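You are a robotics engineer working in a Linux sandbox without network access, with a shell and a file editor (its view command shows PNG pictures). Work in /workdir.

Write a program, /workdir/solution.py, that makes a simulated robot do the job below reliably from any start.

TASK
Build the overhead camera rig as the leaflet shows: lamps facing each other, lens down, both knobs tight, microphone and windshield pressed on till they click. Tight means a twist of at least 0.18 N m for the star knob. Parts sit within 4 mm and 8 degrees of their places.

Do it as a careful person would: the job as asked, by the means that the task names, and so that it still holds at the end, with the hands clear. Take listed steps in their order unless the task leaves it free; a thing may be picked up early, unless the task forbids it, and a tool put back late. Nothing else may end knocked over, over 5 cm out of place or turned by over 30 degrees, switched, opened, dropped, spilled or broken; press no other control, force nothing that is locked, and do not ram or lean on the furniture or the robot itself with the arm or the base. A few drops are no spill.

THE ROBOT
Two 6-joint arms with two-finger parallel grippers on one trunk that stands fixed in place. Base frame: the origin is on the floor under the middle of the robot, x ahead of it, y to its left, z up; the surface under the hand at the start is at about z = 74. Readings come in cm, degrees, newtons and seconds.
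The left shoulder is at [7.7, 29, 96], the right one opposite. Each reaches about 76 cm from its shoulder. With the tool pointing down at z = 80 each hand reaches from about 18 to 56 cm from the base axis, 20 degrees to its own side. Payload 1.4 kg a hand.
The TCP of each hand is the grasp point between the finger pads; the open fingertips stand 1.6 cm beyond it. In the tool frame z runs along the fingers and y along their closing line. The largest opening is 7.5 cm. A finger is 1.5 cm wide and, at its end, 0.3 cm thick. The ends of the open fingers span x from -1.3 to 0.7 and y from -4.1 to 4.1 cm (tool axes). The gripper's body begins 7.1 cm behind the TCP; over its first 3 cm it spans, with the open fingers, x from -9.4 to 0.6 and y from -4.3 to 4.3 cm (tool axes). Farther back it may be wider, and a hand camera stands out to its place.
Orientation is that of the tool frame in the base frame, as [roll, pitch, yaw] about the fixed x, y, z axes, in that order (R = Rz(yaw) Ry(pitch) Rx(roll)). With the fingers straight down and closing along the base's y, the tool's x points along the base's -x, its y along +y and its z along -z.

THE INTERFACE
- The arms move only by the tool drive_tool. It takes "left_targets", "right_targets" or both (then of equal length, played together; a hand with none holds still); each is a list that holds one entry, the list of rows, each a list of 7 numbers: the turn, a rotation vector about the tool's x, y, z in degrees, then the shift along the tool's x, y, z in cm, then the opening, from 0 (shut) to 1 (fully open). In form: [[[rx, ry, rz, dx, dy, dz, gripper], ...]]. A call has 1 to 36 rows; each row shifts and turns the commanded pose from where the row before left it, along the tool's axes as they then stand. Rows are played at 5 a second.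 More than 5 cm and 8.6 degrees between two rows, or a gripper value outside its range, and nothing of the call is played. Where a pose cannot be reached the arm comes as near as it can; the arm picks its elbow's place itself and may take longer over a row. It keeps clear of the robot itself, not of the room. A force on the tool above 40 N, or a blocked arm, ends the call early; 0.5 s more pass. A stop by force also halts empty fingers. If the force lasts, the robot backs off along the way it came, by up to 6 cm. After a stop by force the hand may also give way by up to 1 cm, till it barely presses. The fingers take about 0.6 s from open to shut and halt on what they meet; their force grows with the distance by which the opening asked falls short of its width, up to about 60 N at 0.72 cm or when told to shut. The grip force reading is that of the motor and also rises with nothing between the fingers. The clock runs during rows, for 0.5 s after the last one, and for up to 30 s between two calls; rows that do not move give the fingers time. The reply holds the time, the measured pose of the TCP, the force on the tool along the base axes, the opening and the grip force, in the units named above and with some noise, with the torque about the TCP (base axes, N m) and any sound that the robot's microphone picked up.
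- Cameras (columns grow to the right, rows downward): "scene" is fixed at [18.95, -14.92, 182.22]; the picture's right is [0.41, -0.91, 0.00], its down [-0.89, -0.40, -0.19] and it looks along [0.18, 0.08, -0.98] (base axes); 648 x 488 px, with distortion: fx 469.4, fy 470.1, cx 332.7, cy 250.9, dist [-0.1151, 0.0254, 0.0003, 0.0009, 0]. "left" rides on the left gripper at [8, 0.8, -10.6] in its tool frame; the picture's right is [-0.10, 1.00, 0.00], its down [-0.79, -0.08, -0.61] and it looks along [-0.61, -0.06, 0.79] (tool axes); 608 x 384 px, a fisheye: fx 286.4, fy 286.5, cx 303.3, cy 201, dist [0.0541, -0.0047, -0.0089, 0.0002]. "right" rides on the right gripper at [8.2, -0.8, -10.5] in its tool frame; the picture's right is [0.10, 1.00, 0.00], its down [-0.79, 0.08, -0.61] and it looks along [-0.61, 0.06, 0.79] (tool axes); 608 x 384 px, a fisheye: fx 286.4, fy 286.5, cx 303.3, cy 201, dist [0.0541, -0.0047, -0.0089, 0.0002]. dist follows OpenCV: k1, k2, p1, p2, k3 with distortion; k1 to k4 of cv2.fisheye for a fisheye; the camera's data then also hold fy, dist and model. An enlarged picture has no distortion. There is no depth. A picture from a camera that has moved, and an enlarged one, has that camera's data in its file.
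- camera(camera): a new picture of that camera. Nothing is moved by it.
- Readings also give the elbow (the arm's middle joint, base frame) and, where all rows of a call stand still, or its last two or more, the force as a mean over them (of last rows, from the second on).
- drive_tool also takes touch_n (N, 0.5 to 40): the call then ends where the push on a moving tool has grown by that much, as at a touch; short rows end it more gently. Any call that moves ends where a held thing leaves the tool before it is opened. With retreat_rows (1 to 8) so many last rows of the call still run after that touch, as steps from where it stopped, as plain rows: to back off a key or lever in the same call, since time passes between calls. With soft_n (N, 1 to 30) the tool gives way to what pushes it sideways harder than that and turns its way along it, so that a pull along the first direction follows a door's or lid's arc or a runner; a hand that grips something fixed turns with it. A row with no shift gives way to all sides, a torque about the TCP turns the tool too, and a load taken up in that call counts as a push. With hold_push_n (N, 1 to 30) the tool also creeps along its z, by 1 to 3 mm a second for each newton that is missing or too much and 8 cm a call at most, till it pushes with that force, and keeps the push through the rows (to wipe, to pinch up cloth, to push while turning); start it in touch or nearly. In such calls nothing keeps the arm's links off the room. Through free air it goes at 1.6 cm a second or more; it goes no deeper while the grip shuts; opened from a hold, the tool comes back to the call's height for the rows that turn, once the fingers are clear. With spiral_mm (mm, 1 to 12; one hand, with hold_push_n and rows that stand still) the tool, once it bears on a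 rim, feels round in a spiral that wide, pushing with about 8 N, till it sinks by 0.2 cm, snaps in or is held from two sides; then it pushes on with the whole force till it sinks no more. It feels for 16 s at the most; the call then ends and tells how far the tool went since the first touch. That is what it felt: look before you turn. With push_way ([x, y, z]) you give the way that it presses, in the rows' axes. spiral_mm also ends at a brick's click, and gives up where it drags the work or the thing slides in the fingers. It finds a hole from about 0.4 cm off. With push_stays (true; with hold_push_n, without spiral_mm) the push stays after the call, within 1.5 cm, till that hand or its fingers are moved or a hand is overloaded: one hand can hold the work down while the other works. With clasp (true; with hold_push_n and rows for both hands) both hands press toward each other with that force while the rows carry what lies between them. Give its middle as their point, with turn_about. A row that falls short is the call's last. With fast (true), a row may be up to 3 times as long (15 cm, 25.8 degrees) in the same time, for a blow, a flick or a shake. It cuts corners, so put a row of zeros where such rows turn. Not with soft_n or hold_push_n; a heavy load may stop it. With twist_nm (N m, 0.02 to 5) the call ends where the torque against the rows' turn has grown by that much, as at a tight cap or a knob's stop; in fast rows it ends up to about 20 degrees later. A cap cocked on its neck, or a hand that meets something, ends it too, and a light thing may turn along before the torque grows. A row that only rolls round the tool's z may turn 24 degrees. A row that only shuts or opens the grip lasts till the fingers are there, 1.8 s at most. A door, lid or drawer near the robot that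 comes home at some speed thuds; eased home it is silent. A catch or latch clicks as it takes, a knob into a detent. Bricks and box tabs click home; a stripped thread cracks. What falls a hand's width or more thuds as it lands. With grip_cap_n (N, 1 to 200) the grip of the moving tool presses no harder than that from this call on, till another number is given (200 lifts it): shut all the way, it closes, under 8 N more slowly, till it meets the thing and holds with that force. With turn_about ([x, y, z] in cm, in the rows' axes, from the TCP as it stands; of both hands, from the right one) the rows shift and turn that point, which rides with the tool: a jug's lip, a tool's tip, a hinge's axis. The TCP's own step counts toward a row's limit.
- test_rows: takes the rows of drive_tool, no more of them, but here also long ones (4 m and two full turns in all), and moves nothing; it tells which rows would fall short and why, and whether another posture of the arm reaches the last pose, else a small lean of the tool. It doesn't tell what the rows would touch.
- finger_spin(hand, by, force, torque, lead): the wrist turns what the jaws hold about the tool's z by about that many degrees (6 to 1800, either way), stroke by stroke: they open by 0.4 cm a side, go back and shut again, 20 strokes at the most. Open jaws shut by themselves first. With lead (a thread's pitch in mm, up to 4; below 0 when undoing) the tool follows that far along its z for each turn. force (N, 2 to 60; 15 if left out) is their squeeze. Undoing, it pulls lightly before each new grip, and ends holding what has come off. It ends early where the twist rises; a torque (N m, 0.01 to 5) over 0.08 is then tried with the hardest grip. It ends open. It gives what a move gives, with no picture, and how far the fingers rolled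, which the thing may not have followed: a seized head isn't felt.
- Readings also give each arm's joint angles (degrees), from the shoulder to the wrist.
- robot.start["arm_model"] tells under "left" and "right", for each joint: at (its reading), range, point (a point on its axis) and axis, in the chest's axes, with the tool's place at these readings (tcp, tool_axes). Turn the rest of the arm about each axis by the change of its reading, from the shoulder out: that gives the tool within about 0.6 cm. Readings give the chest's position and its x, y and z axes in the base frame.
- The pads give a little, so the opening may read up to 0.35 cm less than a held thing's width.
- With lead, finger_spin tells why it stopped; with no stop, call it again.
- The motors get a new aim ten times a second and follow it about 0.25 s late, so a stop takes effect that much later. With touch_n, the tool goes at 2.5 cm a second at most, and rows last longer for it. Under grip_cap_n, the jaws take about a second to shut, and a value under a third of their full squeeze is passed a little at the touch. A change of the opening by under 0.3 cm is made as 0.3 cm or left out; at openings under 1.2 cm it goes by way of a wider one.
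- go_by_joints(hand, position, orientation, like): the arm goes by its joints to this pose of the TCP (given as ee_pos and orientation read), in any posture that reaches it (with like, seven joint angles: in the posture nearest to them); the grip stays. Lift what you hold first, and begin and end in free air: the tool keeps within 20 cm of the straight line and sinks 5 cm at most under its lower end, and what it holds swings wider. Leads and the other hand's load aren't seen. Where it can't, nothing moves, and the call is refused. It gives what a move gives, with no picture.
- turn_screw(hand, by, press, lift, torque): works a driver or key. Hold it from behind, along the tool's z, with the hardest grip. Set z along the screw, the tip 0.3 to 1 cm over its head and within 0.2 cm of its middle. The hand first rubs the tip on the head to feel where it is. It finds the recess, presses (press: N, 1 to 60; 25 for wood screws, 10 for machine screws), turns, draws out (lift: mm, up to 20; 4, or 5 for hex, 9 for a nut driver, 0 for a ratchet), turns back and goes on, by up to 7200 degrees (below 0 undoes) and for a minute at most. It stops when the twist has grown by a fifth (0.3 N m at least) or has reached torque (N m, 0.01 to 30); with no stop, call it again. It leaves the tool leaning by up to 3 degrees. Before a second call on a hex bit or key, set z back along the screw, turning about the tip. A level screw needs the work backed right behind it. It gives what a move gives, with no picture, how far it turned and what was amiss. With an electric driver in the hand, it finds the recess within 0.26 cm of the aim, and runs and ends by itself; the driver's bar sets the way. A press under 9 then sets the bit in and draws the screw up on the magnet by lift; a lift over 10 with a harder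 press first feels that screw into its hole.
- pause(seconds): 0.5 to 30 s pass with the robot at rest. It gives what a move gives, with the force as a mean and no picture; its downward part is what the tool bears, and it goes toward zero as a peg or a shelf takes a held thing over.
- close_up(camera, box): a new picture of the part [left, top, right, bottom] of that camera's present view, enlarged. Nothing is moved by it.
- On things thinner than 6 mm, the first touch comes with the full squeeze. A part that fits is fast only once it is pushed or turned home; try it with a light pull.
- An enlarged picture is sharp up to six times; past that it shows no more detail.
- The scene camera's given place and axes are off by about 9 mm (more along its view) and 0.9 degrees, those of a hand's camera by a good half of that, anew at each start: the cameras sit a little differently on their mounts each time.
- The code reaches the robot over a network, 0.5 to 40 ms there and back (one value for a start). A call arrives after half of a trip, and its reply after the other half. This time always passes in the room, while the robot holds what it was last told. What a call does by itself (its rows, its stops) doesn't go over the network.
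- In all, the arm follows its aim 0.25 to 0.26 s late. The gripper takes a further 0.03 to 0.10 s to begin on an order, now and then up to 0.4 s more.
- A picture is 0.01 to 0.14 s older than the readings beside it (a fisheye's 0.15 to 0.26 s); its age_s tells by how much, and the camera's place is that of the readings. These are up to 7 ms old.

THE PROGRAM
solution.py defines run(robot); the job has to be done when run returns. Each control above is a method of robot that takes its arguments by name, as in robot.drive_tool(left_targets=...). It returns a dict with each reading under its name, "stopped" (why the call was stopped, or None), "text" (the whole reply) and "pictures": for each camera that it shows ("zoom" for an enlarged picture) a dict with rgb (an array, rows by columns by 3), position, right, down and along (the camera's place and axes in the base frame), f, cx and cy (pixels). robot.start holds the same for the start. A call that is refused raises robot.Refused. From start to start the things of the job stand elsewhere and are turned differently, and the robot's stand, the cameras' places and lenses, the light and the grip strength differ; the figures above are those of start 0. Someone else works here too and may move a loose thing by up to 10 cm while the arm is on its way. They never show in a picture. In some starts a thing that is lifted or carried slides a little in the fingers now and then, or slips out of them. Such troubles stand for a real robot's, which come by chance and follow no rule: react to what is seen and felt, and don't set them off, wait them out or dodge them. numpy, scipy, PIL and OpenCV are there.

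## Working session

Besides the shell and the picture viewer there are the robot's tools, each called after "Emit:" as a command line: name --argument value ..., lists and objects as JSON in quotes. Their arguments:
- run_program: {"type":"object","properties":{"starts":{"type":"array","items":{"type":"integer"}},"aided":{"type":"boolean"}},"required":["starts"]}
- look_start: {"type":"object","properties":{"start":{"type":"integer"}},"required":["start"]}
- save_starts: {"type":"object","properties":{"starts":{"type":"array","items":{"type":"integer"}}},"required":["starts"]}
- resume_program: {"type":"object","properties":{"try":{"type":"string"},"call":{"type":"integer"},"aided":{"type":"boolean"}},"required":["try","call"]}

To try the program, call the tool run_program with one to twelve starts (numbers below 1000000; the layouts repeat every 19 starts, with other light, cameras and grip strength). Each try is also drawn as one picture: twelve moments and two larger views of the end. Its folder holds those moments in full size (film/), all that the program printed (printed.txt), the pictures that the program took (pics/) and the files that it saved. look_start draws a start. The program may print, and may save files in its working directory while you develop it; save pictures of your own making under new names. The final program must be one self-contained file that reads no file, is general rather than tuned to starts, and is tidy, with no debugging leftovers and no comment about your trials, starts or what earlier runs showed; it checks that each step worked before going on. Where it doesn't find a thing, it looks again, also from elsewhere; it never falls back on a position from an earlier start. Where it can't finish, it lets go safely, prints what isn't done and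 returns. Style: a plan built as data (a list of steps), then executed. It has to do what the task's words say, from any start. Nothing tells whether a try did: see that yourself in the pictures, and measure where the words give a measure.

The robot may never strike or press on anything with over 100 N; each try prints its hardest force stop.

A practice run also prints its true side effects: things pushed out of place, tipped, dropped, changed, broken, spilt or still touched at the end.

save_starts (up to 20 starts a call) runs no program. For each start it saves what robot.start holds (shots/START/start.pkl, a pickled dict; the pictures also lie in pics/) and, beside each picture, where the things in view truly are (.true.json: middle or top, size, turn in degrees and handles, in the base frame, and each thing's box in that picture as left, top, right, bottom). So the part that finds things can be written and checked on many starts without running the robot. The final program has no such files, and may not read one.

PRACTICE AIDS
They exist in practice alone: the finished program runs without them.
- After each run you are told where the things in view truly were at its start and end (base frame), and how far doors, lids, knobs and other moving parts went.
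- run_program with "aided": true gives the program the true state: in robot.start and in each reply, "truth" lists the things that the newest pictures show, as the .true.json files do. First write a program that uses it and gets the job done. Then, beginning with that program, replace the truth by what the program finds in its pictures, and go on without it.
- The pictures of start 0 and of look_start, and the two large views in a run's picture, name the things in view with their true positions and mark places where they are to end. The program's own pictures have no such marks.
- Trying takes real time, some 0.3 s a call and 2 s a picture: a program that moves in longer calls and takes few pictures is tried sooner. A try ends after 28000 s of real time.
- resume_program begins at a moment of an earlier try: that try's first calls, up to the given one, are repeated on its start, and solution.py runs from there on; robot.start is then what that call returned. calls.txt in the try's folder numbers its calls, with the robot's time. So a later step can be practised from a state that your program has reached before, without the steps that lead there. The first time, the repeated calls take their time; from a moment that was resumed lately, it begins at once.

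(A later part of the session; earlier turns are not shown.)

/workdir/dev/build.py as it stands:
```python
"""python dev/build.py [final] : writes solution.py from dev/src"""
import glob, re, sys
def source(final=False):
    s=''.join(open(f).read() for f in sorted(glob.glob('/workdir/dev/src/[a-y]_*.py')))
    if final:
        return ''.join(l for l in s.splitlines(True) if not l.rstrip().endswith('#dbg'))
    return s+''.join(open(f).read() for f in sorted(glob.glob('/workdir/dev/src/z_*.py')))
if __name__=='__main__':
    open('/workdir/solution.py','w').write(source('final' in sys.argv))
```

```bash
cd /workdir; n=$(grep "== camera" runs/050_start407/log.txt | head -1 | sed -E 's/\[([0-9]+).*/\1/'); W=130 dev/br 050_start407 $n 2000 "measure|sunk|  at |seated|>>|best" | head -80; echo; n=$(grep "== cross" runs/050_start409/log.txt | head -1 | sed -E 's/\[([0-9]+).*/\1/'); W=130 dev/br 050_start409 $n $((n+150)) "measure cross|sunk|  at |seated|>>|best|sink" | head -60
```

```text
918 measure cradle [.91 .9 .78] .84 moved [-.1 -.03 -.04 -.35 .52 .34]
918 seated [-.05 -.06 .01 -.06 .07 .07]
922 measure camera [.89 .] .86 moved [.14 -.18 . .03 .07 -.55]
922 leg left 6.34 width 5.8 lean 54.88 55.0 hold [-. -.33 3.81] via None
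926 measure camera [.92 .4] .92 moved [.08 .21 . -.12 .15 .57]
929 shut 5.74 for 5.8
930 best pose 2.27
937 measure camera [.85 .9 .74] .85 moved [-.05 .14 .05 .47 .34 .1]
942 measure camera [.84 .87 .73] .76 moved [.02 -.02 -.02 -.22 -.52 -.12]
944 at [.05 -.23 .1 -.57 -.2 -.17] [-.1 .8 -.5]
948 measure camera [.76 .9 .82] .67 moved [.04 .06 . -1.09 -.01 -.82]
958 measure camera [.83 .88 .77] .48 moved [-.04 -.11 -.03 .07 -.12 1.19]
958 sunk [.37 .21 1.01 1.47 -1.23 1.15] 0
961 MISHAP the camera does not go home
964 best pose 2.25
972 measure camera [.87 .91 .73] .87 moved [-.01 .07 .04 1.38 .6 -.38]
978 measure camera [.83 .86 .74] .73 moved [.02 -.03 -.02 -.58 -.47 .1]
983 measure camera [.84 .83 .74] .71 moved [.01 -.01 -.02 -.17 -.25 .06]
987 at [.04 -.19 .32 -.83 .09 -.04] [4.7 -7.8 1.2]
991 measure camera [.8 .88 .8] .8 moved [.01 -.02 .02 -.83 .17 -1.]
1000 measure camera [.85 .86 .79] .57 moved [-.03 -.01 -.02 .33 .03 1.51]
1000 sunk [.37 .19 1.01 1.35 -.88 1.3] 0
1003 MISHAP the camera does not go home
1004 best pose 2.18
1011 measure camera [.87 .8] .68 moved [.02 .03 .02 .56 .05 -1.02]
1019 measure cradle [.88 .71 .76] .82 moved [-.13 .02 .16 .57 .65 .11]
1019 seated [-.16 .05 .19 -.73 .77 -.19]
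1019 MISHAP there is no free way for the arm
1022 measure cradle [.87 .75 .75] .79 moved [.13 -.01 -.12 .02 -.81 .03]
1022 seated [-.03 .04 .07 -.71 -.04 -.16]
1063 measure camera [.93 .] .93 moved [.01 .13 . -.09 -.02 .06]
1063 leg left 6.77 width 4.0 lean .1 .0 hold [-. . 4.] via [32. 16. 74.]
1067 measure camera [.93 .] .93 moved [.13 .17 . -. -.07 -.34]
1072 shut 3.92 for 4.0
1073 best pose .46
1079 measure camera [.88 .8] .85 moved [-.07 .06 -.11 .4 .34 -.93]
1088 measure camera [.93 .84] .79 moved [.04 -.17 .01 -.01 -. .48]
1088 leg right 3.55 width 5.8 lean 24.99 25.0 hold [-. -.17 4.1] via None
1095 measure camera [.92 .81] .79 moved [.02 .1 .02 .04 .09 .13]
1100 shut 5.74 for 5.8
1101 best pose 1.55
1107 measure camera [.83 .83 .87] .82 moved [.04 .06 .06 .03 -.39 -.88]
1113 measure camera [.83 .88 .85] .79 moved [-. .01 -.02 -.21 .01 .09]
1118 measure camera [.82 .88 .85] .72 moved [.01 .01 -.01 -.01 -.01 -.1]
1121 at [-. -.07 -.08 -.47 -.26 -.03] [1.5 1.2 .8]
1125 measure camera [.74 .91 .86] .61 moved [.01 .07 .01 .41 .11 -.1]
1132 measure camera [.72 .89 .85] .61 moved [-.01 -.01 . -.06 .23 .01]
1132 sunk [.03 .03 .04 .03 .02 .14] 0
1138 measure camera [.86 .9 .84] .74 moved [-.01 . -. .26 -.11 .2]
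1138 seated [.02 .04 .04 .29 -.09 .34]

559 seated [-.01 -. -.06 -.02 .5 -.04]
563 measure cross bar [.83 .8] .73 moved [.09 -.04 . -.02 -.04 -.]
563 leg right 4.34 width 5.5 lean 25.02 25.0 hold [.17 . 1.92] via None
567 measure cross bar [.91 .91] .84 moved [-.11 -.03 .01 -. -.02 .17]
571 shut 5.57 for 5.5
572 best pose 1.24
579 measure cross bar [.88 .82 .82 .88] .72 moved [-.13 -.01 .08 .41 .24 -.2]
586 measure cross bar [.9 .83 .83 .87] .7 moved [-. -. -.01 .46 -.09 -.13]
591 at [.37 -.05 .98 .2 -1.46 .03] [1.3 1. 4.2]
596 measure cross bar [.93 .86 .68 .81] .34 moved [. -.02 .09 -1.57 -.4 .3]
597 sink 1.0 [-.12 .16 1.1 1.05 -.01 .11] [1.8 .3 4.5]
598 sink 3.4 [-.11 .07 1.12 .77 .1 .06] [-1.6 .8 3.7]
599 sink 6.76 [-.11 .04 1.08 .69 .1 .08] [. . 5.8]
600 sink 8 [-.14 . 1.06 .73 .13 .3] [-1.9 . 7.1]
606 measure cross bar [.93 .86 .68 .79] .26 moved [.02 -.01 .02 -1.17 -1.26 .04]
606 sunk [.16 -.06 1.22 -.15 -.95 .14] 0
607 sink 1.0 [-.13 .18 1.26 .66 .74 .29] [3.1 .6 5.1]
608 sink 3.4 [-.19 -.06 1.23 .11 .77 .3] [-.1 -.7 4.4]
609 sink 6.76 [-.27 -.1 1.21 -.15 .75 .12] [-2.2 -1.7 6.1]
610 sink 9.6 [-.26 -.13 1.26 .21 .97 .23] [1.3 .6 10.5]
615 measure cross bar [.88 .87 .67 .78] .29 moved [.01 -.01 .03 -1.5 -.92 -.13]
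615 sunk [-.01 -.02 1.27 -1.24 -.4 -.11] 0
616 sink 1.0 [-.15 .34 1.3 .97 .39 .1] [2.9 .2 4.2]
617 sink 3.4 [-.16 .15 1.27 .69 .49 .19] [.3 . 3.8]
618 sink 6.76 [-.09 .13 1.28 .46 .48 .03] [-1.3 . 5.4]
619 sink 10.4 [-.2 .09 1.29 .5 .64 .33] [-.9 .3 10.9]
624 measure cross bar [.87 .86 .69 .89] .27 moved [.01 -.01 -.03 -1.53 -.9 -.01]
624 sunk [.01 .1 1.24 -1.43 -.56 -.08] 0
630 measure cross bar [.9 .78 .74 .91] .38 moved [.22 . -.06 -1.98 -.35 -.33]
630 seated [.04 .01 1.19 -3.4 -.93 -.16]
635 measure cross bar [.89 .27 .48 .88] .42 moved [-.08 .01 -.47 3.05 -.16 .15]
635 seated [.07 -.12 .73 -.36 -1.09 -.04]
640 measure cross bar [.81 .82 .8 .9] .49 moved [-.04 -.03 .15 .1 -2.5 -.47]
640 seated [-.02 -.1 .89 -.24 -3.59 -.25]
640 MISHAP the cross bar does not sit right
643 measure cross bar [.9 .91] .8 moved [.02 .02 .01 .43 -.13 .7]
643 leg right 3.15 width 5.5 lean 21.28 25.0 hold [.17 . 1.92] via None
647 measure cross bar [.93 .87] .87 moved [.03 -.03 .1 -2.23 -.94 -.4]
652 shut 5.57 for 5.5
653 best pose 1.25
660 measure cross bar [.87 .81 .79 .86] .84 moved [-.13 .01 .06 2.31 .98 -.08]
667 measure cross bar [.84 .83 .82 .84] .55 moved [-. .01 -.01 .64 .06 -.]
673 measure cross bar [.85 .84 .82 .83] .53 moved [-. . .01 .29 .05 -.02]
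676 at [.48 .02 .99 -.07 -1.55 -.27] [-4.6 -.1 1.3]
681 measure cross bar [.84 .87 .8 .86] .55 moved [.03 -.02 -.01 -.67 -2.15 .2]
688 at [-.13 -.01 1.81 -.19 .17 .11] [.5 .2 3.1]
692 at [-.17 -.14 1.71 -.05 .58 .32] [-1.9 -.7 -.4]
698 at [-.06 .18 1.79 .01 .01 -.17] [-.8 -.8 .5]
706 measure cross bar [.87 .84 .83 .86] .73 moved [-. -. .02 -.34 -.04 -.02]
```

```bash
cd /workdir && export OMP_NUM_THREADS=1 && ls dev dev/src && ls dev/resume.txt dev/dropcfg* 2>/dev/null; python dev/build.py final && python dev/lint.py | grep -v "unused local"; wc solution.py; awk 'length>120' solution.py | wc -l; grep -n -i -E "debug|truth|pickle|open\(|imwrite|trial|start [0-9]|run [0-9]" solution.py | head -30
```

```text
dev:
all0.py
base0.py
bed.py
br
build.py
dropcfg.off
drops.py
dry.py
ed.py
exp1.py
exp2.py
firsts.py
lg
lib.py
lint.py
mont.py
peek.py
refind.py
replay.py
rests.py
resume.txt
shapefit.py
shapes0.py
sn.py
src
st
stat.py
stock.py
vis0.py

dev/src:
a_geom.py
b_parts.py
c_arm.py
d_lens.py
e_find.py
f_plan.py
g_robot.py
h_eyes.py
i_hands.py
j_plan.py
y_exp.py
z_debug.py
dev/dropcfg.off
dev/resume.txt
attrs never read set()
attrs never set {'STRAY', 'PRIOR', 'USUAL'}
lines 2533 >120: 0 >130: 0
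  2533  16051 130167 solution.py
0
1143:    def trial(T):
1148:        return result.support[thing] + .02 * (not trials), result, {frame: frame.T for frame in (thing, *priors)}
1150:    thing, starts, trials = things[0], {frame: frame.T for frame in priors}, []
1152:        trials.append(trial(T))
1153:        if trials[-1][1].poorest[thing] > enough:
1155:    trials.sort(key=lambda each: -each[0])
1156:    support, result, ends = trials[0]
1158:        twins = [trials[0]] + [trial(ends[thing] @ twin) for twin in thing.kind.twins]
1162:    return result, [ends[thing] for other, _, ends in trials[1:] if other > .7 * support]
```

```bash
cd /workdir && sed -n 1,520p solution.py
```

```text
"""Builds the overhead camera rig of the leaflet with two arms.

The hands' cameras survey the table and calibrate the arms against the rig's base. For each step
of PLAN the part is found, a grasp is chosen that suits both its present and its final place (by
way of the table if none does), and the part is lined up by sight, seated by feel and inspected.
Lengths are in cm, angles in degrees, forces in N. A pose is a 4 x 4 matrix.
"""
from contextlib import contextmanager, nullcontext, suppress
from copy import copy
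from dataclasses import dataclass, replace
from functools import cached_property
from itertools import chain, compress, product

import cv2
import numpy as np
from scipy import linalg, ndimage
from scipy.spatial import ConvexHull
from scipy.spatial.transform import Rotation

TABLE = 74.0
UP = np.array([0.0, 0.0, 1.0])


class Mishap(Exception):
    """Something did not go as planned; the step is tried again."""


# ---------------------------------------------------------------------------------- geometry

def pose(position=(0, 0, 0), rotation=None):
    position = np.asarray(position, float)
    T = np.tile(np.eye(4), position.shape[:-1] + (1, 1))
    T[..., :3, 3] = position
    if rotation is not None:
        T[..., :3, :3] = rotation
    return T


def at(x=0, y=0, z=0):
    return pose(np.stack(np.broadcast_arrays(x, y, z), -1))


def turn(axis, angle):
    angle = np.radians(angle)
    T = np.tile(np.eye(4), np.shape(angle) + (1, 1))
    i, j = (axis + 1) % 3, (axis + 2) % 3
    T[..., i, i] = T[..., j, j] = np.cos(angle)
    T[..., j, i] = np.sin(angle)
    T[..., i, j] = -np.sin(angle)
    return T


def rx(angle):
    return turn(0, angle)


def ry(angle):
    return turn(1, angle)


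def rz(angle):
    return turn(2, angle)


def inv(T):
    R = np.swapaxes(T[..., :3, :3], -1, -2)
    return pose(-(R @ T[..., :3, 3:])[..., 0], R)


def apply(T, points):
    """Points given in the frame T (or in each of many frames), in T's parent frame."""
    points = np.asarray(points, float)
    shift = T[..., :3, 3] if points.ndim == 1 else T[..., None, :3, 3]
    return points @ np.swapaxes(T[..., :3, :3], -1, -2) + shift


def delta(A, B):
    """The shift and the rotation vector that lead from A to B, in A's axes."""
    D = inv(A) @ B
    return np.concatenate([D[..., :3, 3], Rotation.from_matrix(D[..., :3, :3]).as_rotvec(degrees=True)], -1)


def motion(d):
    """The pose that a shift and a rotation vector lead to."""
    d = np.array(d, float)
    return pose(d[..., :3], Rotation.from_rotvec(d[..., 3:], degrees=True).as_matrix())


def length(v):
    return np.linalg.norm(v, axis=-1)


def unit(v):
    return v / (length(v)[..., None] + 1e-12)


def angle_between(a, b):
    return np.degrees(np.arccos(np.clip((unit(a) * unit(b)).sum(-1), -1, 1)))


def nearest_pose(poses, T):
    return poses[length(delta(poses, T)).argmin()]


def combine(A, B):
    """Every pose of A followed by every pose of B."""
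    return (np.reshape(A, (-1, 1, 4, 4)) @ np.reshape(B, (1, -1, 4, 4))).reshape(-1, 4, 4)


def grid(*axes):
    return np.stack(np.meshgrid(*axes, indexing='ij'), -1).astype(float)


# ------------------------------------------------------------------------------------ shapes

COLOURS = {
    'table': (135, 175, 148), 'plate': (78, 78, 80), 'black': (38, 38, 38), 'pink': (225, 150, 135),
    'red': (160, 45, 42), 'yellow': (185, 150, 25), 'white': (150, 160, 150), 'wood': (175, 135, 80),
    'brass': (170, 135, 45), 'grey': (105, 103, 105), 'blue': (45, 85, 175), 'orange': (205, 115, 35),
    'led': (130, 120, 70), 'screen': None, 'steel': None, 'hole': None}
MATERIALS = list(COLOURS)


def box(x, y, z, rounding=0):
    """The corners of a box; x and y are either widths or ranges."""
    x, y = [(-a / 2, a / 2) if np.isscalar(a) else a for a in (x, y)]
    corners = grid(x, y, z).reshape(-1, 3)
    if not rounding:
        return corners
    outward = np.sign(corners - corners.mean(0))[:, None]
    octant = unit(np.array([[1, 0, 0], [0, 1, 0], [0, 0, 1], [7, 4, 0], [4, 7, 0], [7, 0, 4],
                            [4, 0, 7], [0, 7, 4], [0, 4, 7], [1, 1, 1]]))
    return (corners[:, None] + rounding * outward * (octant - 1)).reshape(-1, 3)


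def lathe(*profile, sides=24):
    """A solid of revolution about z, from pairs of radius and height."""
    return apply(rz((np.arange(sides) + .5) * 360 / sides), [[r, 0, z] for r, z in profile]).reshape(-1, 3)


def walls(outer, inner, z):
    (X, Y), (x, y) = np.divide(outer, 2), np.divide(inner, 2)
    return [box((-X, -x), (-Y, Y), z), box((x, X), (-Y, Y), z), box((-X, X), (y, Y), z), box((-X, X), (-Y, -y), z)]


def twice(solids, x=0, y=0):
    """The solids moved by x and y, and their mirror images (across x, unless y is given)."""
    mirror = [1, -1, 1] if y else [-1, 1, 1]
    return [(s + [x, y, 0]) * m for s in solids for m in (1, mirror)]


class Shape:
    """A union of convex solids, given as lists of corner points under the names of their materials."""

    def __init__(self, **solids):
        pieces = [(points, name) for name, group in solids.items() for points in group]
        self.solids = [points for points, _ in pieces]
        self.material = np.array([MATERIALS.index(name) for _, name in pieces])
        self.corners = np.vstack(self.solids)
        edges, normals, planes, offset = [], [], [], 0
        for points in self.solids:
            hull = ConvexHull(points)
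            faces = hull.equations
            planes.append(faces[np.unique(faces.round(4) + 0.0, axis=0, return_index=True)[1]])
            for i, neighbours in enumerate(hull.neighbors):
                for k, j in enumerate(neighbours):
                    if j > i and faces[i, :3] @ faces[j, :3] < .9999:
                        edges.append(np.delete(hull.simplices[i], k) + offset)
                        normals.append(faces[[i, j], :3])
            offset += len(points)
        self.edges, self.normals, self.planes = np.array(edges), np.array(normals), np.vstack(planes)
        self.crease = (self.normals[:, 0] * self.normals[:, 1]).sum(1) < .77
        self.owner = np.repeat(np.arange(len(planes)), [len(p) for p in planes])
        self.first = np.searchsorted(self.owner, np.arange(len(planes)))
        self.low, self.high = self.corners.min(0), self.corners.max(0)
        self.middle = (self.low + self.high) / 2
        self.radius = length(self.corners - self.middle).max()
        self.bounds = box(*zip(self.low, self.high))
        self.blocks = []
        for points in self.solids:
            middle, half = (points.max(0) + points.min(0)) / 2, np.ptp(points, axis=0) / 2
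            reach = length((points - middle)[:, :2]).max()
            self.blocks.append((middle, half, reach if np.pi * reach ** 2 < 4 * half[0] * half[1] else 0))

    def cast(self, origin, rays):
        """Distance, face normal and material where each ray first meets the shape."""
        slope = rays @ self.planes[:, :3].T
        t = -(self.planes[:, :3] @ origin + self.planes[:, 3]) / np.where(slope == 0, 1e-12, slope)
        entering = np.where(slope < 0, t, -1e9)
        near = np.maximum.reduceat(entering, self.first, axis=1)
        far = np.minimum.reduceat(np.where(slope >= 0, t, 1e9), self.first, axis=1)
        near = np.where((near < far) & (near > 0), near, np.inf)
        solid = near.argmin(1)
        face = np.where(self.owner == solid[:, None], entering, -np.inf).argmax(1)
        return near.min(1), self.planes[face, :3], self.material[solid]

    def outside(self, points):
        """How far the points lie outside the nearest solid's faces; negative within."""
        heights = points @ self.planes[:, :3].T + self.planes[:, 3]
        return np.maximum.reduceat(heights, self.first, axis=-1).min(-1)

    def distance(self, points):
        """The points' signed distance from the boxes and cylinders that enclose the solids."""
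        nearest = np.inf
        for middle, half, radius in self.blocks:
            d = np.abs(points - middle) - half
            if radius:
                d = np.stack([length((points - middle)[..., :2]) - radius, d[..., 2]], -1)
            nearest = np.minimum(nearest, length(np.maximum(d, 0)) + np.minimum(d.max(-1), 0))
        return nearest

    def resting(self, T):
        """The pose T, shifted so that the shape stands on the plane z = 0 with its middle over the origin."""
        return at(*-apply(T, self.middle)[:2], -apply(T, self.corners)[:, 2].min()) @ T

    def outline(self):
        """Small balls (x, y, z, radius) along the edges of the shape's bounding box."""
        axes = [np.linspace(a, b, int((b - a) / 1.5) + 2) for a, b in zip(self.low + .1, self.high - .1)]
        points = grid(*axes).reshape(-1, 3)
        on_edge = (np.abs(points - self.middle) > self.high - self.middle - .11).sum(1) > 1
        return np.c_[points[on_edge], np.full(on_edge.sum(), .1)]


class Frame:
    """A pose relative to a parent frame (or to the robot's base), with or without a shape."""

    def __init__(self, T, parent=None, shape=None):
        self.T, self.parent, self.shape = T, parent, shape

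    @property
    def world(self):
        return self.T if self.parent is None else self.parent.world @ self.T

    def rides_on(self, frame):
        return self is frame or (self.parent is not None and self.parent.rides_on(frame))

    def attach(self, parent):
        self.T = self.world if parent is None else inv(parent.world) @ self.world
        self.parent = parent


class Span(Frame):
    """A level frame midway between two others, with its x from the first to the second."""

    def __init__(self, first, second):
        super().__init__(np.eye(4))
        self.ends = first, second

    @property
    def world(self):
        a, b = [end.world[:3, 3] for end in self.ends]
        return pose((a + b) / 2) @ rz(np.degrees(np.arctan2(*(b - a)[1::-1])))


# ------------------------------------------------------------------------------------- parts

FINGERTIP = np.array([[.6, 0, 1.6], [-.75, 0, 1.6]])     # its corners, in the tool's frame


def pinch(spot, width, closing, cost=0.0, above=-99.0, below=99.0, within=99.0):
    """Grasps of a spot from all around one closing line ('x', '-x', 'y', '-y' or 'z' of the part).

    The fingertips stay `above` and `below` given heights, and `within` a distance past the spot
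    sideways, where a table may be. Gives each tool pose with its width and cost."""
    line = {'x': rz(90), '-x': rz(-90), 'y': rz(0), '-y': rz(180), 'z': rx(90)}[closing]
    grasps = []
    for tilt in (180,) if closing == 'z' else range(0, 360, 5):
        T = ry(tilt) @ at(z=-.4)
        tips = apply(T, FINGERTIP)
        way = np.sign(T[0, 2].round(3))
        back = max(0, (way * tips[:, 0]).max() - within)
        lowest, highest = spot[2] + np.sort(tips[:, 2])
        up = max(0, above - lowest) if T[2, 2] < .2 else min(0, below - highest)
        grasps.append((pose(spot) @ line @ at(-way * back, 0, up) @ T, width, cost))
    return grasps


@dataclass(eq=False)
class Kind:
    """A sort of thing. Its frame has z up as it is built in, and its origin in the middle of its foot."""
    name: str
    shape: Shape
    colours: list        # the colour classes by which it is found
    folds: int           # its symmetry about z
    rests: list          # the ways it can lie on the table, the usual one first
    grasps: list = ()
    squeeze: float = 60
    depth: float = 0     # how far it sinks from first meeting its seat
    lead: float = .2     # and how far till it is sure to be in
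    push: float = 8
    clicks: bool = False
    mouths: tuple = (0,)    # where along its x it meets its seat
    corner: tuple = ()      # for a close fit with no lead-in: a corner of the face that enters first
    reversible: bool = False    # whether it is the same upside down
    twins: tuple = ()   # moves after which it looks much alike, though it is not the same

    def __post_init__(self):
        self.symmetries = rz(np.arange(self.folds) * 360 / self.folds)
        if self.reversible:
            self.symmetries = combine([UPRIGHT, at(z=self.shape.high[2]) @ INVERTED], self.symmetries)
        self.round = self.folds > 6
        self.few_symmetries = self.symmetries[::3 if self.round else 1]
        self.rests = [self.shape.resting(R) for R in self.rests]

    def period(self, rest):
        """The least turn on the table after which it looks the same."""
        return 360 / self.folds if abs(rest[2, 2]) > .99 else 360

    @cached_property
    def holds(self):
        """The grasps in which the pads, and only they, touch the part: tool poses, widths and costs."""
        pad = grid(np.arange(.6, -8, -.2), [1], np.arange(1.6, -6, -.2)).reshape(-1, 3)
        pad = pad[pad[:, 0] > np.interp(pad[:, 2], [-5.6, -4.3, -1.6, 1.6], [-9.4, -6.3, -3.2, -.75])]
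        palm = np.array(PALM_BALLS)
        holds = []
        for T, width, cost in self.grasps:
            gaps, backs = [np.array([self.shape.outside(apply(T, pad * [1, side * y, 1])) for side in (1, -1)])
                           for y in (width / 2, width / 2 + .3)]
            patch = pad[(gaps.max(0) < .12) & (pad[:, 2] > -2)]
            room = (self.shape.distance(apply(T, palm[:, :3])) - palm[:, 3]).min()
            if len(patch) > 1 and gaps.min() > -.07 and backs.min() > .15 and room > 0:
                holds.append((T, width, cost + .5 / length(patch.std(0)) + 15 * (len(patch) < 6)))
        return tuple(map(np.array, zip(*holds)))


def star():
    """The knob's six lobes, as three crossed slabs and a round core."""
    lobe = [apply(rz([a, -a]), [r, 0, z]) for r, a in [(1.66, 3), (1.59, 9), (1.51, 15), (1.3, 30)] for z in (.7, 1.8)]
    slabs = [apply(rz([a, a + 180]), np.vstack(lobe)).reshape(-1, 3) for a in (30, 90, 150)]
    return slabs + [lathe((1.365, .7), (1.365, 1.8))]


UPRIGHT, INVERTED = rz(0), rx(180)
MAT = 1.66      # the height of the mat on the rig's base
MAT_SHAPE = Shape(pink=[box((-5.86, 4.72), 17.04, (0, MAT))])

BASE = Kind('base', Shape(
    plate=[box(17, 32, (0, 1.65), .2)],
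    pink=MAT_SHAPE.solids,
    black=twice(walls((3.16, 3.16), (2.08, 2.08), (1.65, 5.4)), 1.94, 13),
    steel=twice([lathe((.85, 1.65), (.85, 2.55), (.58, 3), sides=4)], -5.5, 12),
    brass=[lathe((.35, 1.65), (.35, 2), (.22, 2.4), sides=16) + [6.75, -7, 0]]), ['pink'], 1, [UPRIGHT])

POST_BLOCK = Kind('post block', Shape(
    wood=[box(11.6, 5.6, (0, .56))] + twice(walls((4, 4), (2.36, 2.36), (.56, 2.76)), 3.3)), ['wood'], 2, [UPRIGHT])

FILTER_BLOCK = Kind('filter block', Shape(
    wood=[box(12.4, 4.4, (0, .56))] + twice(walls((5.6, 1.76), (4.45, .45), (.56, 2.18)), 3.3)),
    ['wood', 'blue'], 2, [UPRIGHT])

MICROPHONE = Kind('microphone', Shape(
    black=[lathe((1.4, 0), (1.4, 1)), lathe((1, 1), (.7, 1.3)), lathe((.7, 1), (.7, 3.4))],
    brass=[lathe((1.03, 3.4), (1.03, 3.8))],
    grey=[lathe((.7, 3.8), (.7, 5.7), (.48, 6))]), ['black', 'pale', 'wood'], 36, [ry(97), UPRIGHT],
    pinch((0, 0, 5), 1.4, 'y', above=4.2, within=.55) + pinch((0, 0, 2.3), 1.4, 'y', within=.8)
    + pinch((0, 0, .6), 2.8, 'y', above=.2, within=1.1) + pinch((0, 0, 3.6), 2.06, 'y', 1, within=.7),
    depth=.75, push=30, clicks=True)

WINDSHIELD = Kind('windshield', Shape(
    yellow=[lathe((1.32, 0), (1.5, .3), (1.5, 2.63), (1.22, 3.34), (.61, 3.75), (.1, 3.8))],
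    hole=[lathe((.76, -.01), (.76, .1))]), ['yellow'], 36, [ry(90), UPRIGHT],
    pinch((0, 0, 1.6), 3, 'y', within=1.1) + pinch((0, 0, 1.9), 3.7, 'z', 3), depth=2.2, push=30, clicks=True)

LAMP = Kind('lamp', Shape(
    black=[box(3.4, 3.4, (0, 1.9), .06), box(5, (-1.3, .6), (3.8, 8), .15), box(5, (.6, 1.35), (3.7, 4.1))]
    + twice([box((2.17, 2.5), (.6, 1.35), (4.1, 7.9)), box((1.78, 2.17), (1.04, 1.35), (4.1, 7.62))]),
    steel=[lathe((.5, 1.9), (.5, 3.8), sides=12)],
    led=[box(4.3, (.5, .62), (4.2, 7.7))]), ['black', 'wood'], 1,
    [UPRIGHT, *rx([93.7, -93.3]), *ry([78, -78, 90, -90]), INVERTED],
    [g for sign in ('', '-') for g in pinch((0, -.1, 6.3), 5, sign + 'x', .3, within=1)
     + pinch((0, -.1, 5.2), 5, sign + 'x', within=1)
     + pinch((0, -.35, 7.4), 1.9, sign + 'y', .7, above=6.8) + pinch((0, 0, 1), 3.4, sign + 'y', 1, above=.3)
     + pinch((0, 0, 1), 3.4, sign + 'x', 1, above=.3)], depth=1.35, push=12, twins=(rz(180),))

BLUE_FILTER, ORANGE_FILTER = [Kind(
    colour + ' filter', Shape(**{colour: [box(4.2, .3, (0, 5.8))]}), [colour, 'pale'], 2, [rx(90), ry(90), UPRIGHT],
    pinch((0, 0, 5), .3, 'y', above=4.5) + pinch((0, 0, 5), 4.2, 'x', 4, above=4.25)
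    + pinch((0, 0, 5), 4.2, 'x', 15, above=4.25, within=.05),
    squeeze=30, depth=3.9, lead=.65, push=17, reversible=True) for colour in ('blue', 'orange')]

POST = Kind('post', Shape(
    steel=[np.vstack([box(2, 2, (.45, 15)), box(1.3, 1.3, (0, 0))]),
           lathe((.3, 15), (.3, 16.6), (.18, 16.8), sides=12)]), ['pale'], 4, [ry(90), UPRIGHT],
    [g for z in (7.5, 10, 12, 13.8) for g in pinch((0, 0, z), 2, 'y', 2 / (15 - z), within=.8)],
    depth=3.75, push=10, twins=combine([UPRIGHT, at(z=15) @ INVERTED], at(z=np.linspace(-2.4, 2.4, 5))))

BAR = Kind('cross bar', Shape(
    steel=walls((7.05, 5.5), (4.8, 3.6), (0, 1)) + twice([box((3.5, 14.6), 2.55, (0, 1))]),
    hole=twice([lathe((.38, .9), (.38, 1.005), sides=16)], 13)), ['pale'], 2, [UPRIGHT, rx(90)],
    [g for x in (0, 2, -2) for g in pinch((x, 0, .5), 5.5, 'y', .6 * abs(x), above=.15)]
    + [g for x in (5.5, -5.5) for g in pinch((x, 0, .5), 2.55, 'y', 5, above=.15)]
    + [g for y in (2.7, -2.7) for g in pinch((0, y, .5), 7.05, 'x', 11, above=.15)], depth=1.8, mouths=(-13, 13))

KNOB = Kind('star knob', Shape(
    black=[lathe((.9, 0), (.9, .7))] + star(),
    hole=[lathe((.33, -.005), (.33, .1), sides=16)]), ['black'], 6, [UPRIGHT, INVERTED, *rx([90, 43]), *ry([90, 50])],
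    pinch((0, 0, 1.2), 3.3, 'y', 0, .35, 1.6) + pinch((0, 0, 1.2), 3, 'x', 30, .35, 1.6, 1.1),
    depth=.85, push=5, twins=(at(z=1.8) @ INVERTED,))

CRADLE = Kind('cradle', Shape(
    red=walls((6.7, 4.9), (6, 4.22), (1.4, 2.4)) + walls((6.7, 4.9), (2.74, 2.74), (1, 1.4))
    + walls((4.6, 3.4), (2.74, 2.74), (0, 1))), ['red'], 2, [UPRIGHT, INVERTED, rx(90), ry(90)],
    pinch((0, 0, 1.8), 4.9, 'y', 0, 1.35, 2.15) + pinch((0, 0, 1.8), 6.7, 'x', 1.5, 1.35, 2.15),
    depth=1, push=5, corner=(2.3, 1.7, 0))

CAMERA = Kind('camera', Shape(
    white=[box(5.8, 4, (1, 3.79), .4)], screen=[box(4.4, 3, (3.6, 3.8))],
    black=[lathe((1.2, 0), (1.2, 1))]), ['pale', 'black'], 2, [UPRIGHT, INVERTED, rx(90), *ry([90, 35])],
    pinch((0, 0, 2.8), 4, 'y', 0, 2.4, 3.4) + pinch((0, 0, 2.8), 5.8, 'x', .3, 2.4, 3.4),
    depth=1, push=5, corner=(2.9, 2, 1))


# What is to be found, the more striking things first, and the blocks in whose slots some of them stand.
INVENTORY = [POST_BLOCK, POST, POST, FILTER_BLOCK, BLUE_FILTER, ORANGE_FILTER, CRADLE, WINDSHIELD, BAR, LAMP, LAMP,
             CAMERA, MICROPHONE, KNOB, KNOB]
BLOCK_OF = {POST: POST_BLOCK, BLUE_FILTER: FILTER_BLOCK, ORANGE_FILTER: FILTER_BLOCK}
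SLOTS = at([-3.3, 3.3], 0, .6)


class Thing(Frame):
    """A thing on the table or in the rig. Its stance gives the covariance with which it may lie off its pose."""

    def __init__(self, kind, T, parent=None, stance=None):
        super().__init__(T, parent, kind.shape)
        self.kind, self.stance = kind, stance
        self.rivals = []        # other poses that a closer look may yet bear out
        self.origins = []       # where it has lain on the table
        self.hold = None        # the tool's pose on it, as it was last meant to be taken
        self.entered = False    # whether it stands straight in its seat's mouth, or deeper
        self.turned = 0         # how far it has been screwed on

    @property
    def middle(self):
        return apply(self.world, self.shape.middle)

    @property
    def region(self):
        return self.middle + 1.2 * (apply(self.world, self.shape.bounds) - self.middle)

    @property
    def flat(self):
        """Whether it lies so low that the fingertips have to touch the table to take it."""
        return np.ptp(self.region[:, 2]) < .8

    @property
    def spot(self):
        return at(*self.middle[:2], apply(self.world, self.shape.corners)[:, 2].min())

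    def within(self, other):
        return other.shape.outside(apply(inv(other.world), self.middle)) < -.1

    def variants(self):
        """Its pose, and other ways in which it could lie on the same spot."""
        spot, shape = self.spot, self.shape
        poses = spot @ rz(np.array([0, -45, 45, -90, 90]) / shape.radius) @ inv(spot) @ self.world
        if shape.radius > 6:
            along = self.world[:3, (shape.high - shape.low).argmax()] * [1, 1, 0]
            shifts = np.outer([0, -1.5, 1.5, 0, 0], along) + np.outer([0, 0, 0, -.8, .8], np.cross(UP, along))
            return list(combine(pose(shifts), poses))
        return [*poses, *[spot @ rz(yaw) @ R for R in self.kind.rests for yaw in np.arange(0, self.kind.period(R), 30)]]

    def leanings(self):
        """Ways in which it could lie on the same spot with one side propped up, or both."""
        tilts = [rz(way) @ rx(angle) @ rz(-way) for angle in (15, 40) for way in range(0, 360, 45)]
        ways = rz([0, 180]) @ self.world
        tilted, rolled = [[self.spot @ self.shape.resting(T) for T in poses] for poses in (
            combine(tilts, ways), combine(ways, rz(np.arange(0, 360 / self.kind.folds, 30))))]
        return [*tilted, *combine(at(z=np.arange(.4, self.shape.radius / 2.5, 1.4)), rolled)]

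    def fallen(self):
        """Its pose if it drops straight onto the table and comes to rest in the nearest way."""
        rests = combine(rz(np.arange(0, 360, 5)), self.kind.rests)
        return at(*self.middle[:2], TABLE) @ nearest_pose(rests, self.shape.resting(self.world))


# -------------------------------------------------------------------------------------- arms

JOINT_LOW = np.array([-148, -88, 22, -88, 15, -118])
JOINT_HIGH = np.array([173, 118, 145, 88, 165, 118])
STIFFNESS = np.radians([80, 80, 80, 10, 10, 10])        # N m per degree by which a joint is held off its aim
FRICTION = np.array([.15, .25, .3, .3, .35, .3])        # how far each joint trails its aim in free air
FULL_GAP = 7.5


def links(side, q):
    """The frames of the six links and of the tool, for one set of joint angles or for many."""
    q = np.moveaxis(q, -1, 0)
    frames = [at(6, 30 * side, 96) @ rz(-side * q[0])]
    for joint in (at(2) @ ry(q[1]), at(z=26.4) @ ry(q[2] - 90), at(24.5, 0, 6) @ ry(q[3]),
                  at(7.4) @ rz(side * (q[4] - 90)), rx(-side * q[5]), at(16.63, 0, -4.4) @ ry(90)):
        frames.append(frames[-1] @ joint)
    return frames


def joints_for(side, T):
    """Inverse kinematics. A pose out of reach gives a straight elbow, which lies outside the limits."""
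    wrist = apply(T, [-4.4, 0, -16.63]) - [6, 30 * side, 96]
    bearing = np.degrees(np.arctan2(wrist[..., 1], wrist[..., 0]))
    R = rz(-bearing) @ T @ ry(-90)
    pitch = (np.arctan2(-R[..., 2, 0], R[..., 0, 0]) + np.pi / 2) % (2 * np.pi) - np.pi / 2
    yaw, roll = np.arcsin(np.clip(R[..., 1, 0], -1, 1)), np.arctan2(-R[..., 1, 2], R[..., 1, 1])
    out = length(wrist[..., :2]) - 2 - 7.4 * np.cos(pitch)
    up = wrist[..., 2] + 7.4 * np.sin(pitch)
    upper, fore = 26.4, np.hypot(24.5, 6)
    bend = np.arccos(np.clip((out ** 2 + up ** 2 - upper ** 2 - fore ** 2) / (2 * upper * fore), -1, 1))
    shoulder = np.arctan2(out, up) - np.arctan2(fore * np.sin(bend), upper + fore * np.cos(bend))
    elbow = bend + np.arctan2(6, 24.5)
    return np.degrees(np.stack([-side * np.radians(bearing), shoulder, elbow, pitch - shoulder - elbow + np.pi / 2,
                                np.pi / 2 + side * yaw, -side * roll], -1))


def slack(q):
    """The distance to the nearest joint limit."""
    return np.minimum(q - JOINT_LOW, JOINT_HIGH - q).min(-1)


def reach_left(q):
    """How much farther the arm could stretch."""
    return 12.9 * (1 - np.cos(np.radians(q[..., 2]) - np.arctan2(6, 24.5)))
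```

```bash
cd /workdir && grep -n -E "^(class|def|# )" solution.py | sed -n 1,200p
```

```text
24:class Mishap(Exception):
28:# ---------------------------------------------------------------------------------- geometry
30:def pose(position=(0, 0, 0), rotation=None):
39:def at(x=0, y=0, z=0):
43:def turn(axis, angle):
53:def rx(angle):
57:def ry(angle):
61:def rz(angle):
65:def inv(T):
70:def apply(T, points):
77:def delta(A, B):
83:def motion(d):
89:def length(v):
93:def unit(v):
97:def angle_between(a, b):
101:def nearest_pose(poses, T):
105:def combine(A, B):
110:def grid(*axes):
114:# ------------------------------------------------------------------------------------ shapes
124:def box(x, y, z, rounding=0):
136:def lathe(*profile, sides=24):
141:def walls(outer, inner, z):
146:def twice(solids, x=0, y=0):
152:class Shape:
224:class Frame:
242:class Span(Frame):
255:# ------------------------------------------------------------------------------------- parts
260:def pinch(spot, width, closing, cost=0.0, above=-99.0, below=99.0, within=99.0):
279:class Kind:
326:def star():
413:# What is to be found, the more striking things first, and the blocks in whose slots some of them stand.
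420:class Thing(Frame):
476:# -------------------------------------------------------------------------------------- arms
485:def links(side, q):
495:def joints_for(side, T):
512:def slack(q):
517:def reach_left(q):
522:def joint_axes(side):
527:def joint_torques(side, q, point, force):
533:def gravity_torques(side, q):
546:def finger_shape(gap):
552:def palm_shape(gap):
558:def finger_balls(gap):
572:class Arm:
722:# ------------------------------------------------------------------------------------ vision
724:class Lens:
758:def sample(image, pixels):
766:def cast(frames, origin, rays):
782:def screened(eye, points, balls):
790:class Edges:
853:class View:
902:def spread(frame, shift, turning, axes=np.eye(4)):
908:def on_table(frame):
914:def propped(frame):
919:def in_slot(frame):
923:def in_hand(frame):
928:def in_seat(frame):
932:def in_place(frame):
939:class Fit:
950:def fit(views, things, others, priors, reaches=(.5, .2, .08, .05)):
983:# ---------------------------------------------------------------------------- finding things
985:# Ranges of log brightness, log red/green and log blue/green, each relative to the table's.
996:def hidden(view, arms):
1010:def classify(view, arms):
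1024:def spot_rig(view):
1043:class Evidence:
1138:def best_fit(views, things, others, priors, reaches, poses, enough=1.0):
1165:# ---------------------------------------------------------------------------------- planning
1179:def apart(balls, bulk):
1186:class Scene:
1264:def backed(distance):
1268:def raised(height):
1272:def standoff(shape, holds, gap):
1281:def ways_out(shape, holds, gap, count):
1287:def swung(axis, angle):
1293:class Options:
1299:def rate_holds(scene, arm, thing, poses, ways, spare, offsets=np.zeros((1, 6))):
1314:def rate_picks(scene, arm, thing, askew=0, spare=SPARE):
1325:def seat_poses(kind, seat):
1329:def seat_ways(kind, seat):
1334:def rate_seats(scene, arm, thing, seat):
1338:def free_spots(scene, thing, count=9):
1358:def stopovers(scene, thing, rests=None):
1367:def shortlist(cost, count=24):
1373:def from_above(holds, poses):
1380:def cheapest_at(scene, thing, poses, costs, spare):
1398:class Leg:
1409:def plan_carry(scene, thing, seat, by_then=nullcontext, direct=True):
1453:def plan_path(scene, arm, goal):
1501:def plan_lookout(scene, arm, points, elsewhere):
1529:# ------------------------------------------------------------------------------------- robot
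1531:class Driver:
1675:# Joint angles, alike for both arms: where an arm waits and watches, and from where it surveys the table.
1683:class Surveyor(Driver):
1942:def sunk(thing, seat):
1947:def has_entered(thing, seat):
1952:def mouth_regions(thing, seat):
1958:def centred(hold):
1964:class Fitter(Surveyor):
2296:# ---------------------------------------------------------------------------------- the plan
2299:class Step:
2327:class Builder(Fitter):
2528:def run(robot):
```

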